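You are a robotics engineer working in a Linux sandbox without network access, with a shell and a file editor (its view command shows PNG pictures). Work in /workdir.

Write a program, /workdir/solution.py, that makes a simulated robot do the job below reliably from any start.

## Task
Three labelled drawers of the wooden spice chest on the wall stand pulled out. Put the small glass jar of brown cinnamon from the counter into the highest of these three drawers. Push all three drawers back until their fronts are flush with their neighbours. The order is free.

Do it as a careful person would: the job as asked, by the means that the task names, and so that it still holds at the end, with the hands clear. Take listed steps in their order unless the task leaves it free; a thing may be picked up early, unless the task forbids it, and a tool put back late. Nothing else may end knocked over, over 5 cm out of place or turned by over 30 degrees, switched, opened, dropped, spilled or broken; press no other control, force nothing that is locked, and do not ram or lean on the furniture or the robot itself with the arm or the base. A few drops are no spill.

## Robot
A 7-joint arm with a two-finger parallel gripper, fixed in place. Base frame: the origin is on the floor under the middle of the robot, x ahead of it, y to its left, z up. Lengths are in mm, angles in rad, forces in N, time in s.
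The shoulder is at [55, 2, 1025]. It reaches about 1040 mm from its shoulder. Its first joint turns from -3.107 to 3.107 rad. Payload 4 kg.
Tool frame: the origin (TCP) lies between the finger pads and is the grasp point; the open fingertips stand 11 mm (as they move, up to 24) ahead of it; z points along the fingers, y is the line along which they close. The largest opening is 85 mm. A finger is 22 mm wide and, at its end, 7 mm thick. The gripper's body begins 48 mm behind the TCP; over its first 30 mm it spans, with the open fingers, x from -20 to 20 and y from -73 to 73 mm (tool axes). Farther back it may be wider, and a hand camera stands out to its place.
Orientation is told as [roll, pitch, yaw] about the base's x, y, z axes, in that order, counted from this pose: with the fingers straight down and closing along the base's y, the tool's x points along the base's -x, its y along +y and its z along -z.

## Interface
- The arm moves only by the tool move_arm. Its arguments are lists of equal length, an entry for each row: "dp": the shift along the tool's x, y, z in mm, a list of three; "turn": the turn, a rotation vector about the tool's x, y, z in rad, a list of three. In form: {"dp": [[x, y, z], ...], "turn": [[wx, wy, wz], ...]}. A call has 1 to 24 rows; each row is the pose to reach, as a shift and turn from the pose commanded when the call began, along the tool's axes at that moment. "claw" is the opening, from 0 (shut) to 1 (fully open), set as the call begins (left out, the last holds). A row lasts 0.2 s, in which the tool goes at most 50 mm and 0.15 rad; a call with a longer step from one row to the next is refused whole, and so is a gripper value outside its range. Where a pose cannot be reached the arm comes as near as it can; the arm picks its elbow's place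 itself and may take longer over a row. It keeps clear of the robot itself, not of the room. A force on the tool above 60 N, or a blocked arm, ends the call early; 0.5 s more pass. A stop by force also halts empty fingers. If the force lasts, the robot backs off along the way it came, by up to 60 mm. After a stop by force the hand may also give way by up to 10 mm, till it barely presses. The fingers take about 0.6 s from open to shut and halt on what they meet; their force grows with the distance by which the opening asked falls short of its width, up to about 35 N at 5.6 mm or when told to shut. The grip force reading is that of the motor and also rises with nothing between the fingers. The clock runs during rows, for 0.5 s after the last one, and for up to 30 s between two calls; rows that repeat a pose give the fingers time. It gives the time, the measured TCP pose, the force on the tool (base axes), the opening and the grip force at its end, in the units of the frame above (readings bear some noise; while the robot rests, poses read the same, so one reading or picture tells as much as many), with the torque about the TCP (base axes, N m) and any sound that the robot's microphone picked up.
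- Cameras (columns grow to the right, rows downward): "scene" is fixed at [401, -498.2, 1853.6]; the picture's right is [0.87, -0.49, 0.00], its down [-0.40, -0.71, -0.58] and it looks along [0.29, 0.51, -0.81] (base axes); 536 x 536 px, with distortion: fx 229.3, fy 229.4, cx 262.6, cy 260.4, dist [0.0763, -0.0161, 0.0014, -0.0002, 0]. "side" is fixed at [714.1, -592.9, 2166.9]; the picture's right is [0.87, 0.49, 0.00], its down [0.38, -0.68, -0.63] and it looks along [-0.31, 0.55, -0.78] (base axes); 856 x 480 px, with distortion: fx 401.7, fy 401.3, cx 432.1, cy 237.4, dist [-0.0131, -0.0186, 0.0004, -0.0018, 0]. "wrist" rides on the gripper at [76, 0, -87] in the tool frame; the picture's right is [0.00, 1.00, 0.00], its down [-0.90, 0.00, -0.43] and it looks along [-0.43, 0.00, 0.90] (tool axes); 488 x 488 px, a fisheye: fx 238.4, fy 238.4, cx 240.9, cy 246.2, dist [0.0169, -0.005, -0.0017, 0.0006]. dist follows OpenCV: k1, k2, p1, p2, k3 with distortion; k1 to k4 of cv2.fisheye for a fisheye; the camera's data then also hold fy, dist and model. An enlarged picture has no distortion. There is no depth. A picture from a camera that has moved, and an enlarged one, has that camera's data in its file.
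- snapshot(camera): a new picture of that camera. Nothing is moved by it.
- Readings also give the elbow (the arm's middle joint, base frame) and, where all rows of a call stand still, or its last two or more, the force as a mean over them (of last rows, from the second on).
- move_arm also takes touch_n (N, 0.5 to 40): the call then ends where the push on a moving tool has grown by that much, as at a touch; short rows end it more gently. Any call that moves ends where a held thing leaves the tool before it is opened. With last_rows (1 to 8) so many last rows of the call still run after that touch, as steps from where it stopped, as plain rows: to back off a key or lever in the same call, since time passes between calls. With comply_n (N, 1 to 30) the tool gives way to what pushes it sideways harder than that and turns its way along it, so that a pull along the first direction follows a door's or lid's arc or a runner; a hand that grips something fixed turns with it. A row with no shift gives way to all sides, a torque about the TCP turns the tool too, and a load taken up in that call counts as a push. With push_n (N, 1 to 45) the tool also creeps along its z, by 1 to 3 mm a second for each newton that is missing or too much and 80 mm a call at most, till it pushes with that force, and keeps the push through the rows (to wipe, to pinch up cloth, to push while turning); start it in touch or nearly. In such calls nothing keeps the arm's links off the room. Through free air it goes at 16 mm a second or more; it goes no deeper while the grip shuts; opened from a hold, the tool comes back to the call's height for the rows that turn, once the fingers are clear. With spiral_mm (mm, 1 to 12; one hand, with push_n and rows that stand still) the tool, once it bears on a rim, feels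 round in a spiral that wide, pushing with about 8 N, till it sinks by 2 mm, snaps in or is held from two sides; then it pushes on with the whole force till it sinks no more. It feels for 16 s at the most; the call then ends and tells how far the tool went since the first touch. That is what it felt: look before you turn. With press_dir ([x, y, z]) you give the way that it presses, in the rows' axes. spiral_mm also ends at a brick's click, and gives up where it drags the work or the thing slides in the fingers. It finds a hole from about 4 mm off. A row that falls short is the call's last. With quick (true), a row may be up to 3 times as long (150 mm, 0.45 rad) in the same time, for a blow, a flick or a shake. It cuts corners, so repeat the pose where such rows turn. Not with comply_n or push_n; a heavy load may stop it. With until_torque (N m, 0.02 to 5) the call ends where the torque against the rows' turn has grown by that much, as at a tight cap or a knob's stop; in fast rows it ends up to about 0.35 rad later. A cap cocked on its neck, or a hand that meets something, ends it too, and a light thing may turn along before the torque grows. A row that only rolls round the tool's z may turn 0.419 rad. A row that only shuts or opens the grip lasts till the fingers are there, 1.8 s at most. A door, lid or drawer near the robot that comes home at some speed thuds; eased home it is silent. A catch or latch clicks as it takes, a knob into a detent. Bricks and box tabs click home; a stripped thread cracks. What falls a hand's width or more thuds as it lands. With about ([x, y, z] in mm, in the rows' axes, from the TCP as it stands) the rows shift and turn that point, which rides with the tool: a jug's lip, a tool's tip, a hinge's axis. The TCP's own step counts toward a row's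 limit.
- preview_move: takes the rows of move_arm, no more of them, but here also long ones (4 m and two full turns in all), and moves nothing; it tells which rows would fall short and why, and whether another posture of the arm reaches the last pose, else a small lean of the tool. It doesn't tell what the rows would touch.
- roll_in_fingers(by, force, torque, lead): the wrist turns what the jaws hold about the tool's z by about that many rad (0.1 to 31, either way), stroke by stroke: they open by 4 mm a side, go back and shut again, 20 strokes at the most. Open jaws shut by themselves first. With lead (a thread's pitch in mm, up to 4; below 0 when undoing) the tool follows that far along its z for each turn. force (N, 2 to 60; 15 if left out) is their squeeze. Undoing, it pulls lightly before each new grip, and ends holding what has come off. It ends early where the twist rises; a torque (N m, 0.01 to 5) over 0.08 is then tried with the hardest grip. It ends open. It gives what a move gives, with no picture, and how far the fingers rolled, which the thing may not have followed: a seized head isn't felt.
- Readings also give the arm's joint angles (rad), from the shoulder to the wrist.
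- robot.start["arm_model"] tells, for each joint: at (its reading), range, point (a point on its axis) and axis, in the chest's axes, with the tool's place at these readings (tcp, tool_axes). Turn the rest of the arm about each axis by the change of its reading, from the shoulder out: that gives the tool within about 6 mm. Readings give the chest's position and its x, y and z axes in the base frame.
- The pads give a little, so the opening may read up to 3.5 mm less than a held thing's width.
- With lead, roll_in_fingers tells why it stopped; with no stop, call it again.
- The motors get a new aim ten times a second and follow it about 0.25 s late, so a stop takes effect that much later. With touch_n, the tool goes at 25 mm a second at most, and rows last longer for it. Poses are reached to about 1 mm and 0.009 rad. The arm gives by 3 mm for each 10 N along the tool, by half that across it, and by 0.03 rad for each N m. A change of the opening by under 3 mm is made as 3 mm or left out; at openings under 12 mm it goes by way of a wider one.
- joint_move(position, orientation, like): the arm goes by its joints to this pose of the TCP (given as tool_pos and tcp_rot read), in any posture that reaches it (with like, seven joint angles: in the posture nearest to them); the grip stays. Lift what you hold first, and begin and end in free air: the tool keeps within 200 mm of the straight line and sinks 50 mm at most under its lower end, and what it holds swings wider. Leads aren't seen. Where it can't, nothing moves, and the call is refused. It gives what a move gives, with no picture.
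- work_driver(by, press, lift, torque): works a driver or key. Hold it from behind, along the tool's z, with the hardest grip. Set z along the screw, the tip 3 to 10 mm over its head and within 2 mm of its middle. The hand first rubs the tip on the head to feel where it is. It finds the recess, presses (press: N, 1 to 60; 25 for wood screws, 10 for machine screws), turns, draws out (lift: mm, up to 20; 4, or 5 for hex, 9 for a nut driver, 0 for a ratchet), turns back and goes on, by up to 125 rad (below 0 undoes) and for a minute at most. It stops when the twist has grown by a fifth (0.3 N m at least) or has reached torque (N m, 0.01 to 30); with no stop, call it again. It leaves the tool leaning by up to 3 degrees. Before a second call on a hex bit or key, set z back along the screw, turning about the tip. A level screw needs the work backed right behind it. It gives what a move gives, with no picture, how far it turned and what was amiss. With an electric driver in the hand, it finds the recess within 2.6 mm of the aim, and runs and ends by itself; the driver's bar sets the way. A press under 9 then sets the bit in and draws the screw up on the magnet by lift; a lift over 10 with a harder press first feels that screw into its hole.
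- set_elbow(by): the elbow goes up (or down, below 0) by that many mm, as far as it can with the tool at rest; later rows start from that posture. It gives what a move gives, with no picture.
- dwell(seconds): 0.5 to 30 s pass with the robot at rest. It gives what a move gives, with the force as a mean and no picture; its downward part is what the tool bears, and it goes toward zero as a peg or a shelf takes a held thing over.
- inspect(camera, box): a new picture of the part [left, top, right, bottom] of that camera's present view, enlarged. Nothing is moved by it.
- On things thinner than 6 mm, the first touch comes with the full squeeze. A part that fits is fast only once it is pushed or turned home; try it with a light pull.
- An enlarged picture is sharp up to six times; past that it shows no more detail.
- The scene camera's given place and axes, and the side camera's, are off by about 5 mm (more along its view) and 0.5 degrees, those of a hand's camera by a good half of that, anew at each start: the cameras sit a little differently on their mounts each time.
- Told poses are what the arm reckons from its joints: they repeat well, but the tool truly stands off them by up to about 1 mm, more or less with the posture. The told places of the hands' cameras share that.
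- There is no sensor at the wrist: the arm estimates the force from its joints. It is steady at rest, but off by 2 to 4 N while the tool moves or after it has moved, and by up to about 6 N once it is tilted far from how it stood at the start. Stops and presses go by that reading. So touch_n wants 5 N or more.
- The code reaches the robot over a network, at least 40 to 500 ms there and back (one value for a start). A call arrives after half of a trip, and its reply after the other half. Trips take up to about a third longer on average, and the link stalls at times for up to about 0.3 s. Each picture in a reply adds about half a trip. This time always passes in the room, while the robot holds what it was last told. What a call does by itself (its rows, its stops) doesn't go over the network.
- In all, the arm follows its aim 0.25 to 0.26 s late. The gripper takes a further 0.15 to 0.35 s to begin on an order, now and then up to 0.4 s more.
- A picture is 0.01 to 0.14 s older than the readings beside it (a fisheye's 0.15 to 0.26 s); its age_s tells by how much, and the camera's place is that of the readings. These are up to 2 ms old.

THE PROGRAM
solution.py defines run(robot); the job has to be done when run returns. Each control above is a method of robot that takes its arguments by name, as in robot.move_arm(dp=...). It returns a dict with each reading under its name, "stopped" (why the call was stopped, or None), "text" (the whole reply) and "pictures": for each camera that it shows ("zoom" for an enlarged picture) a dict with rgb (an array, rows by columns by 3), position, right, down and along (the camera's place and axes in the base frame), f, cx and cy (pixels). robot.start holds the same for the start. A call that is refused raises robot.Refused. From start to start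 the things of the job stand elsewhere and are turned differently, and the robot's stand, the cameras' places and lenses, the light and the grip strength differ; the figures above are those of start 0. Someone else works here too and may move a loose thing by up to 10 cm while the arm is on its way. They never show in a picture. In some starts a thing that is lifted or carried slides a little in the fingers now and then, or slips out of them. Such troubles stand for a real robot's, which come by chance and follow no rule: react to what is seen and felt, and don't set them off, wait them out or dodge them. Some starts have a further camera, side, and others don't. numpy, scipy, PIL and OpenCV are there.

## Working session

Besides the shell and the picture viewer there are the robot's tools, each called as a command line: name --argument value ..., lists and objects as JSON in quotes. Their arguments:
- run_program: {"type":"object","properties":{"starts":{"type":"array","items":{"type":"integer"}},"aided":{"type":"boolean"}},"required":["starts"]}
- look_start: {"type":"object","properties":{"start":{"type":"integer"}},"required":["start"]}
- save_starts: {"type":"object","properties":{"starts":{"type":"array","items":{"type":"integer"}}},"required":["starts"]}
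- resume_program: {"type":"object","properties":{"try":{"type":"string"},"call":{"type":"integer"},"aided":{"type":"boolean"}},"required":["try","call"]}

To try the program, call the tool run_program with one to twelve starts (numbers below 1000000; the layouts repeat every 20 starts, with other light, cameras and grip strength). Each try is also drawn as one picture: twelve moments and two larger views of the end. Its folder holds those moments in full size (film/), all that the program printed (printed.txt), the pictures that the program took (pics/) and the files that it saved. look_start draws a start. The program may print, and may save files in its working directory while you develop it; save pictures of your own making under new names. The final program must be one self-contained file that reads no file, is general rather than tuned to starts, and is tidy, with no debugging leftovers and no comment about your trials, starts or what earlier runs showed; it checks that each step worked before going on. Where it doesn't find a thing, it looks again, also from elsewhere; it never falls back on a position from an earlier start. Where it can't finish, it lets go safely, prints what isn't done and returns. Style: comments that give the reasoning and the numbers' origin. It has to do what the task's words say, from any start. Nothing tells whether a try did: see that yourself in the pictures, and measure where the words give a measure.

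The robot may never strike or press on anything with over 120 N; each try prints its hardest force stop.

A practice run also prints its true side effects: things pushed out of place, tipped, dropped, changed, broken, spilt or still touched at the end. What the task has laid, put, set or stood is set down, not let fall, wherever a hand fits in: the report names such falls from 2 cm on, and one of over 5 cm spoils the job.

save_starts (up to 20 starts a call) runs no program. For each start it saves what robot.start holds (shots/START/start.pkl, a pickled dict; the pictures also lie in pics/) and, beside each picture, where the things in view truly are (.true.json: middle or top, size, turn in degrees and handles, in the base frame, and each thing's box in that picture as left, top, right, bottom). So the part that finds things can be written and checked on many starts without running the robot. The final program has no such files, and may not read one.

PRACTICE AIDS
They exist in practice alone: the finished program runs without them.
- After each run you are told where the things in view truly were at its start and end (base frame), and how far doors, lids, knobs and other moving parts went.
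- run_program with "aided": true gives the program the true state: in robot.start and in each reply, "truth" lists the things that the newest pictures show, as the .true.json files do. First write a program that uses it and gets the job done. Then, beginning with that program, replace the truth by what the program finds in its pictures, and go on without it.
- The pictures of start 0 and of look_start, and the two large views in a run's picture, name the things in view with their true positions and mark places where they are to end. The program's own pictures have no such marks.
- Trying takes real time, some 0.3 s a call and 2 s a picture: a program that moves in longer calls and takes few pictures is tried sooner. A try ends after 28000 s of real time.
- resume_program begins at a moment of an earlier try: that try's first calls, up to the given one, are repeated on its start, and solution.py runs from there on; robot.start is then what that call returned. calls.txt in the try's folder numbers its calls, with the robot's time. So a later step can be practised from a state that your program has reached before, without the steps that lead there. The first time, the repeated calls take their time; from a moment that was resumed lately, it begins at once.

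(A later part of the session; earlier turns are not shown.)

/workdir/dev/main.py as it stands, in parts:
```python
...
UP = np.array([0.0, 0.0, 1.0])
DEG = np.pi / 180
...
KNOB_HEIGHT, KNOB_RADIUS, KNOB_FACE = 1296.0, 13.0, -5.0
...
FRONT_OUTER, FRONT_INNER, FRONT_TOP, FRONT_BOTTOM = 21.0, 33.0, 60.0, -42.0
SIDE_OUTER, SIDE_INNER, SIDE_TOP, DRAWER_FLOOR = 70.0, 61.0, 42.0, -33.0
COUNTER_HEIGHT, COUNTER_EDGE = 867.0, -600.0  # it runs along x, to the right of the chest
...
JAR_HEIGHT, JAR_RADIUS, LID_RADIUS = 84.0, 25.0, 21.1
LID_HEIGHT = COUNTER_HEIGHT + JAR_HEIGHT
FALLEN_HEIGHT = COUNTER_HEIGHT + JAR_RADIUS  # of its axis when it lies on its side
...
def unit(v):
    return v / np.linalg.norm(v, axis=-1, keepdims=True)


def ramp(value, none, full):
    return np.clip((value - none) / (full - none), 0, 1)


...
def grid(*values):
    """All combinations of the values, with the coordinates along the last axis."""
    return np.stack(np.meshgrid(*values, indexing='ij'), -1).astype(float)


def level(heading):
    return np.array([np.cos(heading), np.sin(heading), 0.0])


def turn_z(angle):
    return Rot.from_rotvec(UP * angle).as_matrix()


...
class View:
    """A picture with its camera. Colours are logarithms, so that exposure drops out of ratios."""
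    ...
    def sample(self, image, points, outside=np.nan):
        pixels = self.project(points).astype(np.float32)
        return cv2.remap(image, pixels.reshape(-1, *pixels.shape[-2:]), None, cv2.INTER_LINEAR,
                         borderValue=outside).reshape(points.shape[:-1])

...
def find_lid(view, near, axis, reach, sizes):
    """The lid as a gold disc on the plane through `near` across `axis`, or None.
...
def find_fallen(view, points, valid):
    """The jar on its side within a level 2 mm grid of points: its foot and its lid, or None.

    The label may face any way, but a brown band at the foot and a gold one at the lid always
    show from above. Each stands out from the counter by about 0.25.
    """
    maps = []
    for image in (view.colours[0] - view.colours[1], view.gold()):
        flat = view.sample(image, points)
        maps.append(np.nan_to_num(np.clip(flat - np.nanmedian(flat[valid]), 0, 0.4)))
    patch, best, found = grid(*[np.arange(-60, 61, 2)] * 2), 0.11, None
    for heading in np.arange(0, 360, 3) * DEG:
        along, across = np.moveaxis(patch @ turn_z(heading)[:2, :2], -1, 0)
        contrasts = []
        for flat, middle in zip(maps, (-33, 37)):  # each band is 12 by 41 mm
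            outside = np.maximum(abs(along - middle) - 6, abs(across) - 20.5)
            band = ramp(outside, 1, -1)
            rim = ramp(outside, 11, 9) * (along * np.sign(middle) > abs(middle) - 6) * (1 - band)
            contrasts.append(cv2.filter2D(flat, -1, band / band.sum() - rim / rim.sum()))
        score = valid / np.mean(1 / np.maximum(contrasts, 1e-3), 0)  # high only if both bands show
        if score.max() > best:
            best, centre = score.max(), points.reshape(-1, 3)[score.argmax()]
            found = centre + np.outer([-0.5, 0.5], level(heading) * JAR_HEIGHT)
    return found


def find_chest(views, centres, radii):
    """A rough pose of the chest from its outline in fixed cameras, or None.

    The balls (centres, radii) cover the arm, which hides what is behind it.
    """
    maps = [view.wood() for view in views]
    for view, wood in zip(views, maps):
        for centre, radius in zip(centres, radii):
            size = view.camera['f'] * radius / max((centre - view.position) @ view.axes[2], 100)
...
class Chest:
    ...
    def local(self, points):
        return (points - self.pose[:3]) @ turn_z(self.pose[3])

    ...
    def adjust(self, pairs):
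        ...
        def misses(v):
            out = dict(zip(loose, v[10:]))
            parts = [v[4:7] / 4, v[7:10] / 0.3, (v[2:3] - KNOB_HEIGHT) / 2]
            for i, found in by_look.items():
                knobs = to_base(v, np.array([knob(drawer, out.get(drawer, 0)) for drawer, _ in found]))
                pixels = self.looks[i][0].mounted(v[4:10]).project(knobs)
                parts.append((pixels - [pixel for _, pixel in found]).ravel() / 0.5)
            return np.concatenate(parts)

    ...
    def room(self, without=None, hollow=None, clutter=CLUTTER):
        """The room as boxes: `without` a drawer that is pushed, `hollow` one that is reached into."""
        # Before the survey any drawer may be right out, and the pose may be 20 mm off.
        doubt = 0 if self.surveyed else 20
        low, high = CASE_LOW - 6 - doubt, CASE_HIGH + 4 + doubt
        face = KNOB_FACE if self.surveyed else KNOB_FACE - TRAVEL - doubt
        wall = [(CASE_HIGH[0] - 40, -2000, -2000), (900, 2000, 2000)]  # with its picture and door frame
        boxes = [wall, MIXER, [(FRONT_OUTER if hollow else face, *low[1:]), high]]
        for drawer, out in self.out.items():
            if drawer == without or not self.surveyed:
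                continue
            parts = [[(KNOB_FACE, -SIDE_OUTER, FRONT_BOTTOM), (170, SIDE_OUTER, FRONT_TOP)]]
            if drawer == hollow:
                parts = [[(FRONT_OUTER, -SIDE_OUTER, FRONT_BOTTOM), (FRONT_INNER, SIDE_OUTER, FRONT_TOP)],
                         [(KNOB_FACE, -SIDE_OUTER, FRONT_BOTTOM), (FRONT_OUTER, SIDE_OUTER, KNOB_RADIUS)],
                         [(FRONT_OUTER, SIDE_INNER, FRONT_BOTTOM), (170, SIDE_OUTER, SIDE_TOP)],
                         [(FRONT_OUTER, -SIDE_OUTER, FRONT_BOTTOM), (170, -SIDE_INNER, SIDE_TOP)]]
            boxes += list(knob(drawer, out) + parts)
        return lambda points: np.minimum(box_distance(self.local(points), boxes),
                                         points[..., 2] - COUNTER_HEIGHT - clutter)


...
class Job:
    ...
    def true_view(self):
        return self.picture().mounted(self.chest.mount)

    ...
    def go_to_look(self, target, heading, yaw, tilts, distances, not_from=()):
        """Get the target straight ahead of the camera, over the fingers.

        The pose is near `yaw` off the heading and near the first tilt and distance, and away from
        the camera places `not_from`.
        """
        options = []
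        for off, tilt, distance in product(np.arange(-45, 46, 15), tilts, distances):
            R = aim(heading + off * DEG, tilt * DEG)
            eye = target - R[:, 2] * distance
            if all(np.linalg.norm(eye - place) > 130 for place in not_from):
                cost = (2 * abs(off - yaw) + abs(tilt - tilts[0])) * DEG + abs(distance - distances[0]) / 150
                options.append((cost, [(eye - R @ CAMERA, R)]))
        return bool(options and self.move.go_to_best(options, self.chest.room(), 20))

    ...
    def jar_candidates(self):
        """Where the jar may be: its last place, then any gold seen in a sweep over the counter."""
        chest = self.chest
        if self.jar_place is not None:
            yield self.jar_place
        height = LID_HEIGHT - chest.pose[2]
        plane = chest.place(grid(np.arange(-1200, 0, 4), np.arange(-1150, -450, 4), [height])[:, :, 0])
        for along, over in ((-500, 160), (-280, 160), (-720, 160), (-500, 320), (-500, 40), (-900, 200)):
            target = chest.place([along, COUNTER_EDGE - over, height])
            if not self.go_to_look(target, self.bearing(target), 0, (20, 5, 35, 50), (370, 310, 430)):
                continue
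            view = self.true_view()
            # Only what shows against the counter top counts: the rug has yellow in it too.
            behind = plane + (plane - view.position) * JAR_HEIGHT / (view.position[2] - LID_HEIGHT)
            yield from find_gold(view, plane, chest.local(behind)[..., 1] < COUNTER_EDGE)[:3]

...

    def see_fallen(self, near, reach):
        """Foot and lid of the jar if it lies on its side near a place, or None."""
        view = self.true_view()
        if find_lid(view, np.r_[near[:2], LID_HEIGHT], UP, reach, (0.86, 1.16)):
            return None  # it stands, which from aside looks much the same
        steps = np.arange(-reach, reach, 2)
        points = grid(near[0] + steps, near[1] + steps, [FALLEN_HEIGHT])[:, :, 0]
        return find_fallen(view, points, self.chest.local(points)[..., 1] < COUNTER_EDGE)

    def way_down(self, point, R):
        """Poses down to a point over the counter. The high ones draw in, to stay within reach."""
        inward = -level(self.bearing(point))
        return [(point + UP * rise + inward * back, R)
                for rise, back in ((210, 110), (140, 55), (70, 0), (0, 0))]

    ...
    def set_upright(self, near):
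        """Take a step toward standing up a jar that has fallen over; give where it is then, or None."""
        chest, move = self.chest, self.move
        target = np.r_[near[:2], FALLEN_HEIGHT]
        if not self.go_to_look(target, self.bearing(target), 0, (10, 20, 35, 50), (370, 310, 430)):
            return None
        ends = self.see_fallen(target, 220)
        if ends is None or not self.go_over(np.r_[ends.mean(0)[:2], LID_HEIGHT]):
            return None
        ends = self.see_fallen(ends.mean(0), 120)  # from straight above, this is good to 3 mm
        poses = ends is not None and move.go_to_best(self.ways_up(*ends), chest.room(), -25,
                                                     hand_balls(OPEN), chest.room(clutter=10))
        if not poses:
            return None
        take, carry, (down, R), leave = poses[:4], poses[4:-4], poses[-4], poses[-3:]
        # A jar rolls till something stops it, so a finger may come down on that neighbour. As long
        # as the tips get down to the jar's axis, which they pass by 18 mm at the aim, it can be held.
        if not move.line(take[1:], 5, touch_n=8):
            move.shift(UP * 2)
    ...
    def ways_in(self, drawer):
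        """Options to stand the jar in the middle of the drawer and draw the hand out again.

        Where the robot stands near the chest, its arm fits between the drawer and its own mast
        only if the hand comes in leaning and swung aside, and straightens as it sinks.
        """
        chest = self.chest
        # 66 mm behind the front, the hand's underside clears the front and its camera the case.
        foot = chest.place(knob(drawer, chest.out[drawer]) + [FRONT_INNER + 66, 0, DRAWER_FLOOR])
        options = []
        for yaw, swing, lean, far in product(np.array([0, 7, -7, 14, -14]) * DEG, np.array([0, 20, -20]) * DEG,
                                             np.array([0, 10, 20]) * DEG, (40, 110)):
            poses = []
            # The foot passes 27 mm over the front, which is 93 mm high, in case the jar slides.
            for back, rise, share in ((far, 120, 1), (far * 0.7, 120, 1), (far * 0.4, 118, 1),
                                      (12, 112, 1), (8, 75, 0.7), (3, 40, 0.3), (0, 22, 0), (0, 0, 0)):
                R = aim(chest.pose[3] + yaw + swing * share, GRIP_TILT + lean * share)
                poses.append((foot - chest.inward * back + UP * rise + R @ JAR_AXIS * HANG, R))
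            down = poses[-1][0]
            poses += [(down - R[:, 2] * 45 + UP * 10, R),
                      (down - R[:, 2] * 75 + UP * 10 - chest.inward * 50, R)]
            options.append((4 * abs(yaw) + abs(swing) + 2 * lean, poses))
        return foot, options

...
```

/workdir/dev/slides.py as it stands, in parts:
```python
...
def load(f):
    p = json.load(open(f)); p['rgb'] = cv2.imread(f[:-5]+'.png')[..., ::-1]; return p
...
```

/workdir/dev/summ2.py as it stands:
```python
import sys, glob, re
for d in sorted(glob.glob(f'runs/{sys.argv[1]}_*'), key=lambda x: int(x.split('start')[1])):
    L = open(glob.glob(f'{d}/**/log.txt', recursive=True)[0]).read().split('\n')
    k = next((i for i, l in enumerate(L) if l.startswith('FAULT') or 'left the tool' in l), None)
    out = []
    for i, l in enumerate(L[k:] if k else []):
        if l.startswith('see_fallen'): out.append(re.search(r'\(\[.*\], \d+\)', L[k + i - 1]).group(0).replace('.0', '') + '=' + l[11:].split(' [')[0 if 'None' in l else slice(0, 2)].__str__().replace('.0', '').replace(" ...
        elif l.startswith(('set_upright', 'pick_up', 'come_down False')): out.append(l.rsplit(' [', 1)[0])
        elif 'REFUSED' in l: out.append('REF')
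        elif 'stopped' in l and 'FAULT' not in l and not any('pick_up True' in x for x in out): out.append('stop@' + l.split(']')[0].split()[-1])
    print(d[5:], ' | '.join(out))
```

```bash
cd /workdir && cp dev/good3.py solution.py && python dev/summ2.py 022 | sed 's/np.float32(0)//g; s/, 0)\]//g' | cut -c1-700; f=runs/022_start73/log.txt; k=$(grep -n FAULT $f | cut -d: -f1); tail -n +$k $f | grep -v "joint_move\|^travel\|^route" | cut -c1-150
```

```text
022_start42 ([550, -327, 891], 90)=[([[524, -359],, 580, -297]] | ([550, -327, 891], 90)=[([[522, -359],, 578, -297]] | stop@920.2 | set_upright [ 482.6 -357.8  951. ] | pick_up True
022_start44 ([72, -764, 891], 90)=[([[64, -733],, 94, -811]] | ([72, -764, 891], 90)=[([[62, -725],, 92, -803]] | stop@905.4 | set_upright [  60.5 -470.3  951. ] | ([52, -479, 891], 90)=[([[28, -512],, 85, -449]] | ([52, -479, 891], 90)=[([[28, -510],, 85, -447]] | stop@922.6 | set_upright [  35.1 -708.1  951. ] | pick_up True
022_start46 pick_up True
022_start58 ([124, -661, 891], 90)=[([[159, -645],, 79, -671]] | ([124, -661, 891], 90)=[([[159, -641],, 87, -683]] | stop@898.4 | set_upright [ 181.3 -620.2  951. ] | ([185, -631, 891], 90)=[([[200, -671],, 170, -593]] | ([185, -631, 891], 90)=[([[171, -520],, 171, -604]] | set_upright [ 171.6 -571.9  951. ] | ([184, -632, 891], 90)=[([[203, -674],, 169, -598]] | ([184, -632, 891], 90)=[([[201, -668],, 167, -592]] | stop@922.7 | set_upright [ 180.7 -619.4  951. ] | pick_up True
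022_start65 ([259, -487, 891], 90)=[([[227, -506],, 298, -460]] | ([259, -487, 891], 90)=[([[224, -506],, 297, -464]] | stop@920.8 | set_upright [ 202.2 -527.9  951. ] | pick_up True
022_start70 ([159, -679, 891], 90)=[([[124, -670],, 205, -692]] | ([159, -679, 891], 90)=[([[120, -668],, 200, -694]] | stop@897.1 | set_upright [  61.  -520.3  951. ] | ([58, -533, 891], 90)=[([[52, -578],, 66, -495]] | ([58, -533, 891], 90)=[([[52, -574],, 66, -491]] | stop@920.6 | set_upright [  92.1 -652.9  951. ] | pick_up True
022_start73 ([616, -57, 26], 87)=(None, 0) | set_upright None
022_start76 ([86, -770, 891], 90)=[([[44, -776],, 127, -763]] | ([86, -770, 891], 90)=[([[44, -776],, 127, -763]] | set_upright [  16.1 -773.5  951. ] | ([14, -784, 891], 90)=[([[-18, -819],, 38, -756]] | ([14, -784, 891], 90)=[([[-16, -815],, 40, -752]] | stop@918.9 | set_upright [  15.5 -773.   951. ] | pick_up True | REF
FAULT
   move_arm 88.8 [ 460.4 -564.2 1000.5] F [-0.9  1.2 -0.8] w 59.8   q [1.53, -0.74, 2.1, 1.65, 1.43, 0.6, -1.07] 
   move_arm 90.3 [ 460.4 -564.2 1000.3] F [-1.   1.3 -0.7] w 0.0  thud q [1.53, -0.74, 2.1, 1.65, 1.43, 0.6, -1.07] 
   move_arm 91.4 [ 459.9 -564.  1030.3] F [0.7 0.2 0.5] w 0.0   q [1.51, -0.71, 2.04, 1.6, 1.32, 0.65, -0.96] 
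   move_arm 92.8 [ 459.6 -564.2 1030.2] F [1.1 0.  0.7] w 76.3   q [1.51, -0.71, 2.05, 1.6, 1.32, 0.65, -0.96] 
go_to_best (array([ 0.4, -0.6, -0.7]), 41) [0.4]
  snap 14 ([616.0, -57.0, 26.0], 87) 120.0
see_jar None [0.1]
go_to_best (array([ 0.2, -0.3, -0.9]), 74) [0.2]
  snap 15 ([616.0, -57.0, 26.0], 87) 120.0
see_fallen (None, 0) [0.7]
set_upright None [0.9]
go_to_best (array([ 0.1, -0.3, -0.9]), 75) [0.2]
  snap 16 ([616.0, -57.0, 26.0], 87) 120.0
go_to_best (array([ 0.3, -0.5, -0.8]), 75) [0.2]
  snap 17 ([616.0, -57.0, 26.0], 87) 120.0
go_to_best (array([-0. , -0.3, -0.9]), 77) [0.2]
  snap 18 ([616.0, -57.0, 26.0], 87) 120.0
go_to_best (array([ 0.1, -0.6, -0.8]), 68) [0.2]
  snap 19 ([616.0, -57.0, 26.0], 87) 120.0
go_to_best (array([ 0.1, -0.3, -0.9]), 82) [0.3]
  snap 20 ([616.0, -57.0, 26.0], 87) 120.0
go_to_best (array([-0.1, -0.3, -0.9]), 71) [0.2]
  snap 21 ([616.0, -57.0, 26.0], 87) 120.0
```

View /workdir/runs/022_start44/film.png

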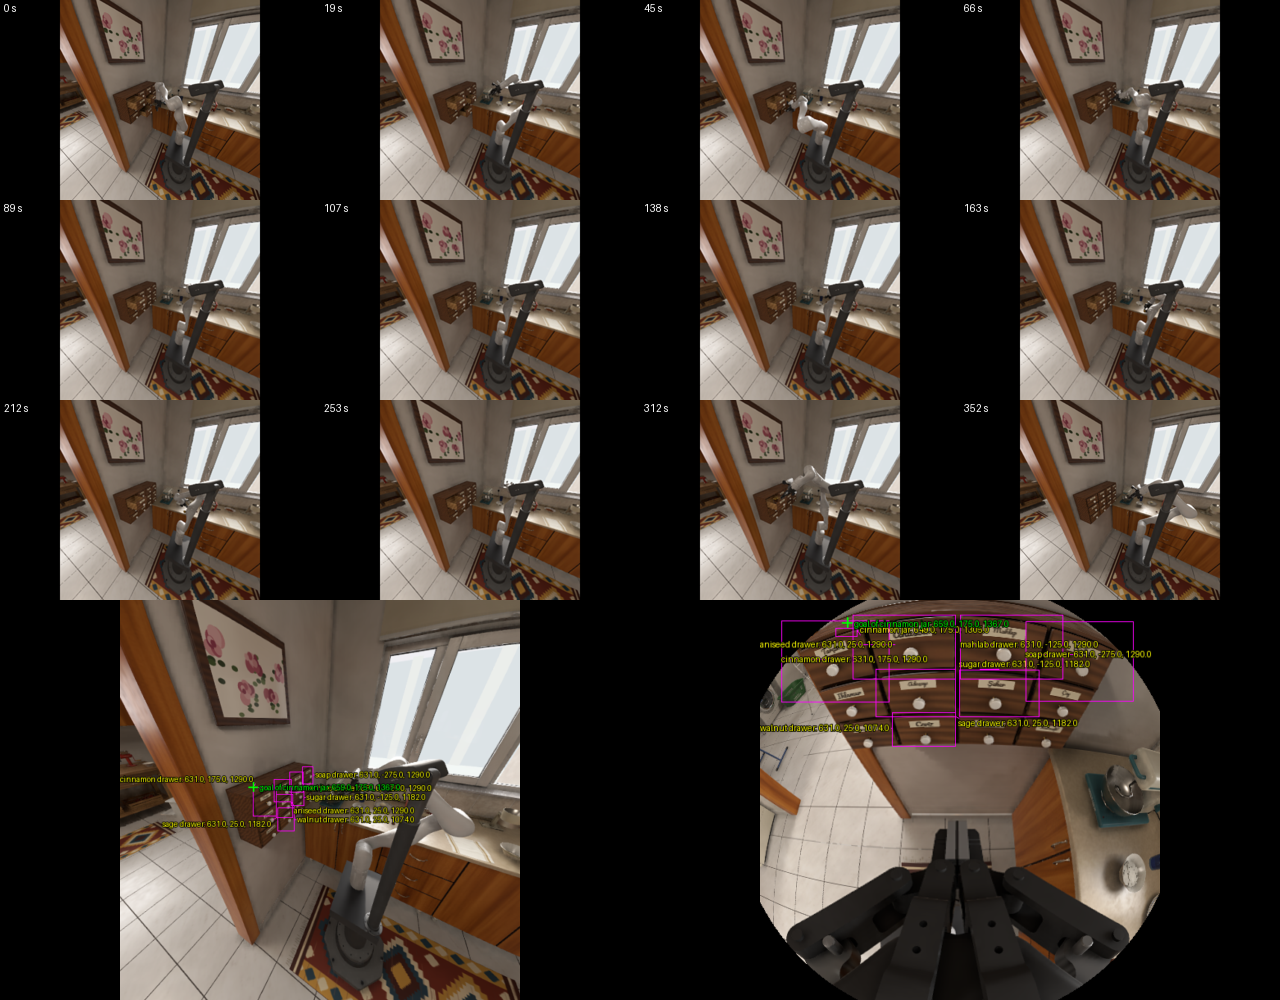

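```bash
cd /workdir && cat dev/t_fallen.py; grep -n "see_fallen" -B1 runs/022_start58/log.txt | cut -c1-140
```

```text
import sys, pickle, glob, time
sys.path.insert(0, 'dev')
import numpy as np, cv2
from main import *
import warnings; warnings.simplefilter('ignore')
mode = sys.argv[1]
for pat in sys.argv[2:]:
  for d in sorted(glob.glob('runs/' + pat)):
    fs = glob.glob(f'{d}/**/pics.pkl', recursive=True)
    if not fs: continue
    rec = pickle.load(open(fs[0], 'rb')); pose = None; out = []
    for k, r in enumerate(rec):
        for o in r['truth'] or []:
            if o['name'] == 'cinnamon drawer':
                ax = unit(np.array(o['axis'])); pose = np.r_[np.array(o['handles'][0]) - ax * o['now'], np.arctan2(-ax[1], -ax[0])]
        j = [o for o in r['truth'] or [] if o['name'] == 'cinnamon jar']
        if not j or pose is None or j[0]['centre'][2] > 912 or (j[0]['tilt'] > 45) != (mode == 'lying'): continue
        v = View(r['pic']); c = np.array(j[0]['centre'])
        off = np.degrees(np.arctan2(np.linalg.norm((v.position - c)[:2]), (v.position - c)[2]))
        if off > 35 or v.position[2] < 1190: continue
        st = np.arange(-200, 200, 2); pts = grid(c[0] + 40 + st, c[1] - 30 + st, [FALLEN_HEIGHT])[:, :, 0]
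        valid = ((pts - pose[:3]) @ turn_z(pose[3]))[..., 1] < COUNTER_EDGE
        f = find_fallen(v, pts, valid)
        out.append(f'[{off:.0f}: ' + ('-]' if f is None else f'{find_fallen.best:.2f} e{np.linalg.norm((f.mean(0) - c)[:2]):.0f} h{np.degrees(np.arctan2(*(f[1] - f[0])[1::-1])):.0f}]'))
    print(d[5:], ' '.join(out))
108-  snap 15 ([124.0, -661.0, 891.0], 90) 120.0
109:see_fallen ([[159.0, -645.0], [79.0, -671.0]], 0) [0.7]
--
114-  snap 16 ([124.0, -661.0, 891.0], 90) 120.0
115:see_fallen ([[159.0, -641.0], [87.0, -683.0]], 0) [0.4]
--
148-  snap 18 ([185.0, -631.0, 891.0], 90) 120.0
149:see_fallen ([[200.0, -671.0], [170.0, -593.0]], 0) [0.7]
--
155-  snap 19 ([185.0, -631.0, 891.0], 90) 120.0
156:see_fallen ([[171.0, -520.0], [171.0, -604.0]], 0) [0.4]
--
181-  snap 21 ([184.0, -632.0, 891.0], 90) 120.0
182:see_fallen ([[203.0, -674.0], [169.0, -598.0]], 0) [0.6]
--
188-  snap 22 ([184.0, -632.0, 891.0], 90) 120.0
189:see_fallen ([[201.0, -668.0], [167.0, -592.0]], 0) [0.3]
```

```bash
cd /workdir && python - <<'E'
s=open('dev/main.py').read()
old="""        flat = view.sample(image, points)
        maps.append(np.nan_to_num(np.clip(flat - np.nanmedian(flat[valid]), 0, 0.4)))
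"""
new="""        flat = np.where(valid, view.sample(image, points), np.nan)
        maps.append(np.nan_to_num(np.clip(flat - np.nanmedian(flat), 0, 0.4)))
"""
assert old in s
open('dev/main_masked.py','w').write(s.replace(old,new))
E
cat > dev/t_fallen3.py <<'E'
import sys, pickle, glob
sys.path.insert(0, 'dev')
import numpy as np, cv2, warnings; warnings.simplefilter('ignore')
import main, main_masked
from main import *
res={'lying':[], 'standing':[]}
for d in sorted(glob.glob('runs/02[0-2]_*')):
    fs = glob.glob(f'{d}/**/pics.pkl', recursive=True)
    if not fs: continue
    rec = pickle.load(open(fs[0], 'rb')); pose = None; n=0
    for k, r in enumerate(rec):
        for o in r['truth'] or []:
            if o['name'] == 'cinnamon drawer':
                ax = unit(np.array(o['axis'])); pose = np.r_[np.array(o['handles'][0]) - ax * o['now'], np.arctan2(-ax[1], -ax[0])]
        j = [o for o in r['truth'] or [] if o['name'] == 'cinnamon jar']
        if not j or pose is None or not 880 < j[0]['centre'][2] < 912 or j[0]['tilt'] < 45: continue
        v = View(r['pic']); c = np.array(j[0]['centre'])
        off = np.degrees(np.arctan2(np.linalg.norm((v.position - c)[:2]), (v.position - c)[2]))
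        if off > 35 or v.position[2] < 1190 or n>9: continue
        n+=1
        st = np.arange(-160, 160, 2); pts = grid(c[0] + 20 + st, c[1] - 10 + st, [FALLEN_HEIGHT])[:, :, 0]
        valid = ((pts - pose[:3]) @ turn_z(pose[3]))[..., 1] < COUNTER_EDGE
        e=[]
        for m in (main, main_masked):
            f = m.find_fallen(v, pts, valid); e.append(999 if f is None else np.linalg.norm((f.mean(0) - c)[:2]))
        res['lying'].append(e)
        if max(e)>15: print(d,k,round(off),np.round(e))
a=np.array(res['lying']); print(len(a),'bad',(a>15).sum(0),'median',np.median(a,0))
R=pickle.load(open('runs/022_start58/pics.pkl','rb'))
cv2.imwrite('dev/a.png', np.hstack([R[i]['pic']['rgb'] for i in (18,19,22)])[...,::-1])
E
python dev/t_fallen3.py
```

```text
runs/021_start44 14 19 [999 999]
runs/021_start44 15 29 [20. 20.]
runs/021_start46 23 11 [999 999]
runs/021_start58 14 12 [999 999]
runs/021_start58 20 3 [76. 70.]
runs/022_start44 15 28 [18. 18.]
runs/022_start58 17 3 [75. 73.]
runs/022_start58 19 1 [69. 69.]
runs/022_start58 22 1 [ 2. 70.]
runs/022_start65 15 12 [  3. 999.]
runs/022_start65 16 1 [  4. 999.]
118 bad [ 8 11] median [2.82842712 2.82842712]
```

View /workdir/dev/a.png

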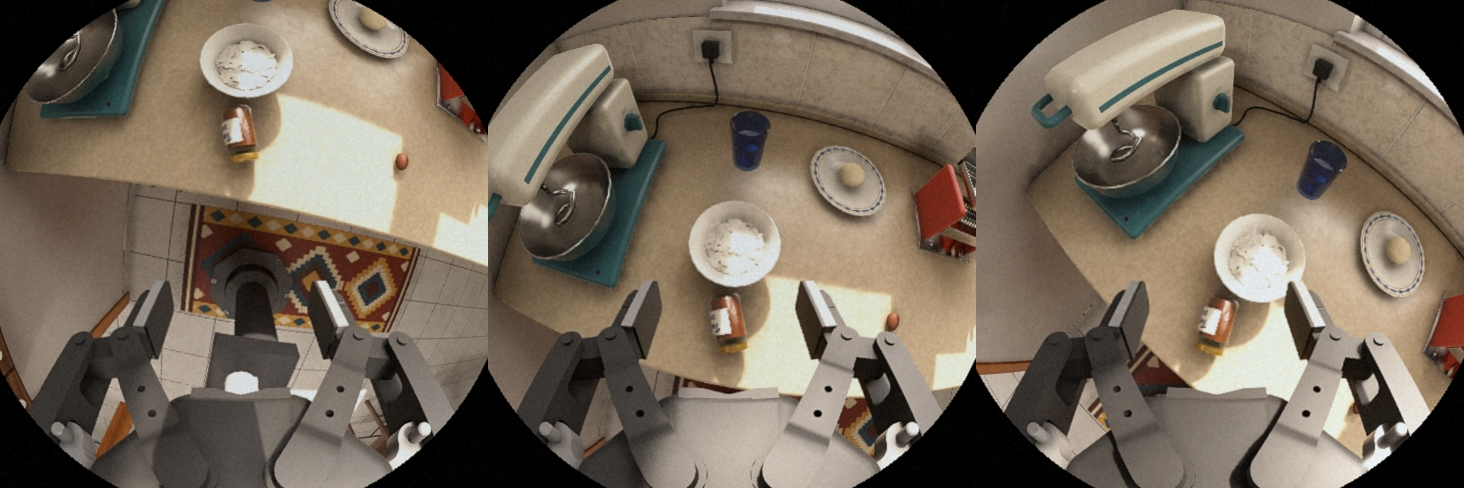

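```bash
cd /workdir && python - <<'E'
s=open('dev/main.py').read()
old=s[s.index("    patch, best, found = grid(*[np.arange(-60, 61, 2)] * 2), 0.11, None"):s.index("def find_chest(")]
new='''    patch, best, found = grid(*[np.arange(-60, 61, 2)] * 2), 0.11, None
    inner = np.s_[30:-30, 30:-30]  # where that whole patch fits into the grid
    for heading in np.arange(0, 360, 3) * DEG:
        along, across = np.moveaxis(patch @ turn_z(heading)[:2, :2], -1, 0)
        contrasts = []
        for flat, middle in zip(maps, (-33, 37)):  # each band is 12 by 41 mm
            outside = np.maximum(abs(along - middle) - 6, abs(across) - 20.5)
            band = ramp(outside, 1, -1)
            rim = ramp(outside, 11, 9) * (along * np.sign(middle) > abs(middle) - 6) * (1 - band)
            contrasts.append(cv2.filter2D(flat, -1, band / band.sum() - rim / rim.sum()))
        score = (valid / np.mean(1 / np.maximum(contrasts, 1e-3), 0))[inner]  # high only if both show
        if score.max() > best:
            best, centre = score.max(), points[inner].reshape(-1, 3)[score.argmax()]
            found = centre + np.outer([-0.5, 0.5], level(heading) * JAR_HEIGHT)
    return found


'''
s=s.replace(old,new)
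old=s[s.index("    def see_fallen(self, near, reach):"):s.index("    def way_down(")]
new='''    def see_fallen(self, near, reach):
        """Foot and lid of the jar if it lies on its side within `reach` of a place, or None."""
        view = self.true_view()
        if find_lid(view, np.r_[near[:2], LID_HEIGHT], UP, reach + 60, (0.86, 1.16)):
            return None  # it stands, which from aside looks much the same
        steps = np.arange(-reach - 60, reach + 60, 2)
        points = grid(near[0] + steps, near[1] + steps, [FALLEN_HEIGHT])[:, :, 0]
        return find_fallen(view, points, self.chest.local(points)[..., 1] < COUNTER_EDGE)

'''
s=s.replace(old,new)
s=s.replace("self.see_fallen(target, 220)","self.see_fallen(target, 200)")
s=s.replace("""        ends = self.see_fallen(ends.mean(0), 120)  # from straight above, this is good to 3 mm
""","""        ends = self.see_fallen(ends.mean(0), 36)  # from straight above it is good to 3 mm, not 20
""")
# long lines
s=s.replace("""                parts = [[(FRONT_OUTER, -SIDE_OUTER, FRONT_BOTTOM), (FRONT_INNER, SIDE_OUTER, FRONT_TOP)],
                         [(KNOB_FACE, -SIDE_OUTER, FRONT_BOTTOM), (FRONT_OUTER, SIDE_OUTER, KNOB_RADIUS)],
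                         [(FRONT_OUTER, SIDE_INNER, FRONT_BOTTOM), (170, SIDE_OUTER, SIDE_TOP)],
                         [(FRONT_OUTER, -SIDE_OUTER, FRONT_BOTTOM), (170, -SIDE_INNER, SIDE_TOP)]]
""","""                parts = [
                    [(FRONT_OUTER, -SIDE_OUTER, FRONT_BOTTOM), (FRONT_INNER, SIDE_OUTER, FRONT_TOP)],
                    [(KNOB_FACE, -SIDE_OUTER, FRONT_BOTTOM), (FRONT_OUTER, SIDE_OUTER, KNOB_RADIUS)],
                    [(FRONT_OUTER, SIDE_INNER, FRONT_BOTTOM), (170, SIDE_OUTER, SIDE_TOP)],
                    [(FRONT_OUTER, -SIDE_OUTER, FRONT_BOTTOM), (170, -SIDE_INNER, SIDE_TOP)]]
""")
s=s.replace("""                cost = (2 * abs(off - yaw) + abs(tilt - tilts[0])) * DEG + abs(distance - distances[0]) / 150
""","""                cost = ((2 * abs(off - yaw) + abs(tilt - tilts[0])) * DEG
                        + abs(distance - distances[0]) / 150)
""")
s=s.replace("""        for along, over in ((-500, 160), (-280, 160), (-720, 160), (-500, 320), (-500, 40), (-900, 200)):
""","""        spots = (-500, 160), (-280, 160), (-720, 160), (-500, 320), (-500, 40), (-900, 200)
        for along, over in spots:
""")
s=s.replace("""        for yaw, swing, lean, far in product(np.array([0, 7, -7, 14, -14]) * DEG, np.array([0, 20, -20]) * DEG,
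                                             np.array([0, 10, 20]) * DEG, (40, 110)):
""","""        angles = grid([0, 7, -7, 14, -14], [0, 20, -20], [0, 10, 20]).reshape(-1, 3) * DEG
        for (yaw, swing, lean), far in product(angles, (40, 110)):
""")
open('dev/main.py','w').write(s)
E
awk 'length>104 {print FILENAME": "FNR": "length}' dev/main.py
cat > dev/t_fallen4.py <<'E'
import sys, pickle, glob
sys.path.insert(0, 'dev')
import numpy as np, cv2, warnings; warnings.simplefilter('ignore')
from main import *
res=[]; rng=np.random.default_rng(0)
for d in sorted(glob.glob('runs/02[0-2]_*')):
    fs = glob.glob(f'{d}/**/pics.pkl', recursive=True)
    if not fs: continue
    rec = pickle.load(open(fs[0], 'rb')); pose = None; n=0
    for k, r in enumerate(rec):
        for o in r['truth'] or []:
            if o['name'] == 'cinnamon drawer':
                ax = unit(np.array(o['axis'])); pose = np.r_[np.array(o['handles'][0]) - ax * o['now'], np.arctan2(-ax[1], -ax[0])]
        j = [o for o in r['truth'] or [] if o['name'] == 'cinnamon jar']
        if not j or pose is None or not 880 < j[0]['centre'][2] < 912 or j[0]['tilt'] < 45: continue
        v = View(r['pic']); c = np.array(j[0]['centre'])
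        off = np.degrees(np.arctan2(np.linalg.norm((v.position - c)[:2]), (v.position - c)[2]))
        if off > 8 or v.position[2] < 1190 or n>9: continue
        n+=1
        st = np.arange(-96, 96, 2); o=rng.uniform(-15,15,2); pts = grid(c[0] + o[0] + st, c[1] +o[1] + st, [FALLEN_HEIGHT])[:, :, 0]
        valid = ((pts - pose[:3]) @ turn_z(pose[3]))[..., 1] < COUNTER_EDGE
        f = find_fallen(v, pts, valid); e=999 if f is None else np.linalg.norm((f.mean(0) - c)[:2])
        res.append(e)
        if e>8: print(d,k,round(off),np.round(e))
a=np.array(res); print(len(a),'bad',(a>8).sum(0),'median',np.median(a,0))
E
python dev/t_fallen4.py
```

```text
70 bad 0 median 2.3611286419190067
```

```bash
cd /workdir && python - <<'E'
s=open('dev/main.py').read()
old="""        ends = self.see_fallen(ends.mean(0), 36)  # from straight above it is good to 3 mm, not 20
"""
new="""        # From aside the bands show up to a radius off the axis, so the grip goes by a look from above.
        ends = self.see_fallen(ends.mean(0), 36)
"""
assert old in s
s=s.replace(old,new)
open('dev/main.py','w').write(s)
E
python -m pyflakes dev/main.py 2>&1 | head; awk 'length>104 {print FILENAME": "FNR": "length}' dev/main.py; grep -n -i "debug\|truth\|open(\|pickle\|trial\|start [0-9]\|\.best" dev/main.py; diff dev/good3.py dev/main.py | grep -c '^[<>]'; diff dev/good3.py dev/main.py | grep '^<'; cp dev/main.py solution.py; cp dev/main.py dev/good4.py; wc -l solution.py
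```

```text
python3.13: No module named pyflakes
148
< stood in the highest drawer, which is shut last. Lengths are in mm, angles in rad, forces in N.
<                 parts = [[(FRONT_OUTER, -SIDE_OUTER, FRONT_BOTTOM), (FRONT_INNER, SIDE_OUTER, FRONT_TOP)],
<                          [(KNOB_FACE, -SIDE_OUTER, FRONT_BOTTOM), (FRONT_OUTER, SIDE_OUTER, KNOB_RADIUS)],
<                          [(FRONT_OUTER, SIDE_INNER, FRONT_BOTTOM), (170, SIDE_OUTER, SIDE_TOP)],
<                          [(FRONT_OUTER, -SIDE_OUTER, FRONT_BOTTOM), (170, -SIDE_INNER, SIDE_TOP)]]
<                 cost = (2 * abs(off - yaw) + abs(tilt - tilts[0])) * DEG + abs(distance - distances[0]) / 150
<         for along, over in ((-500, 160), (-280, 160), (-720, 160), (-500, 320), (-500, 40), (-900, 200)):
<             for _ in range(3):
<                 if lid is None:
<                     break
<                 if np.linalg.norm(lid - guess) < 35:
<                 guess = lid
<         raise Trouble('did not find the jar standing on the counter')
<         for yaw, swing, lean, far in product(np.array([0, 7, -7, 14, -14]) * DEG, np.array([0, 20, -20]) * DEG,
<                                              np.array([0, 10, 20]) * DEG, (40, 110)):
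1187 solution.py
```

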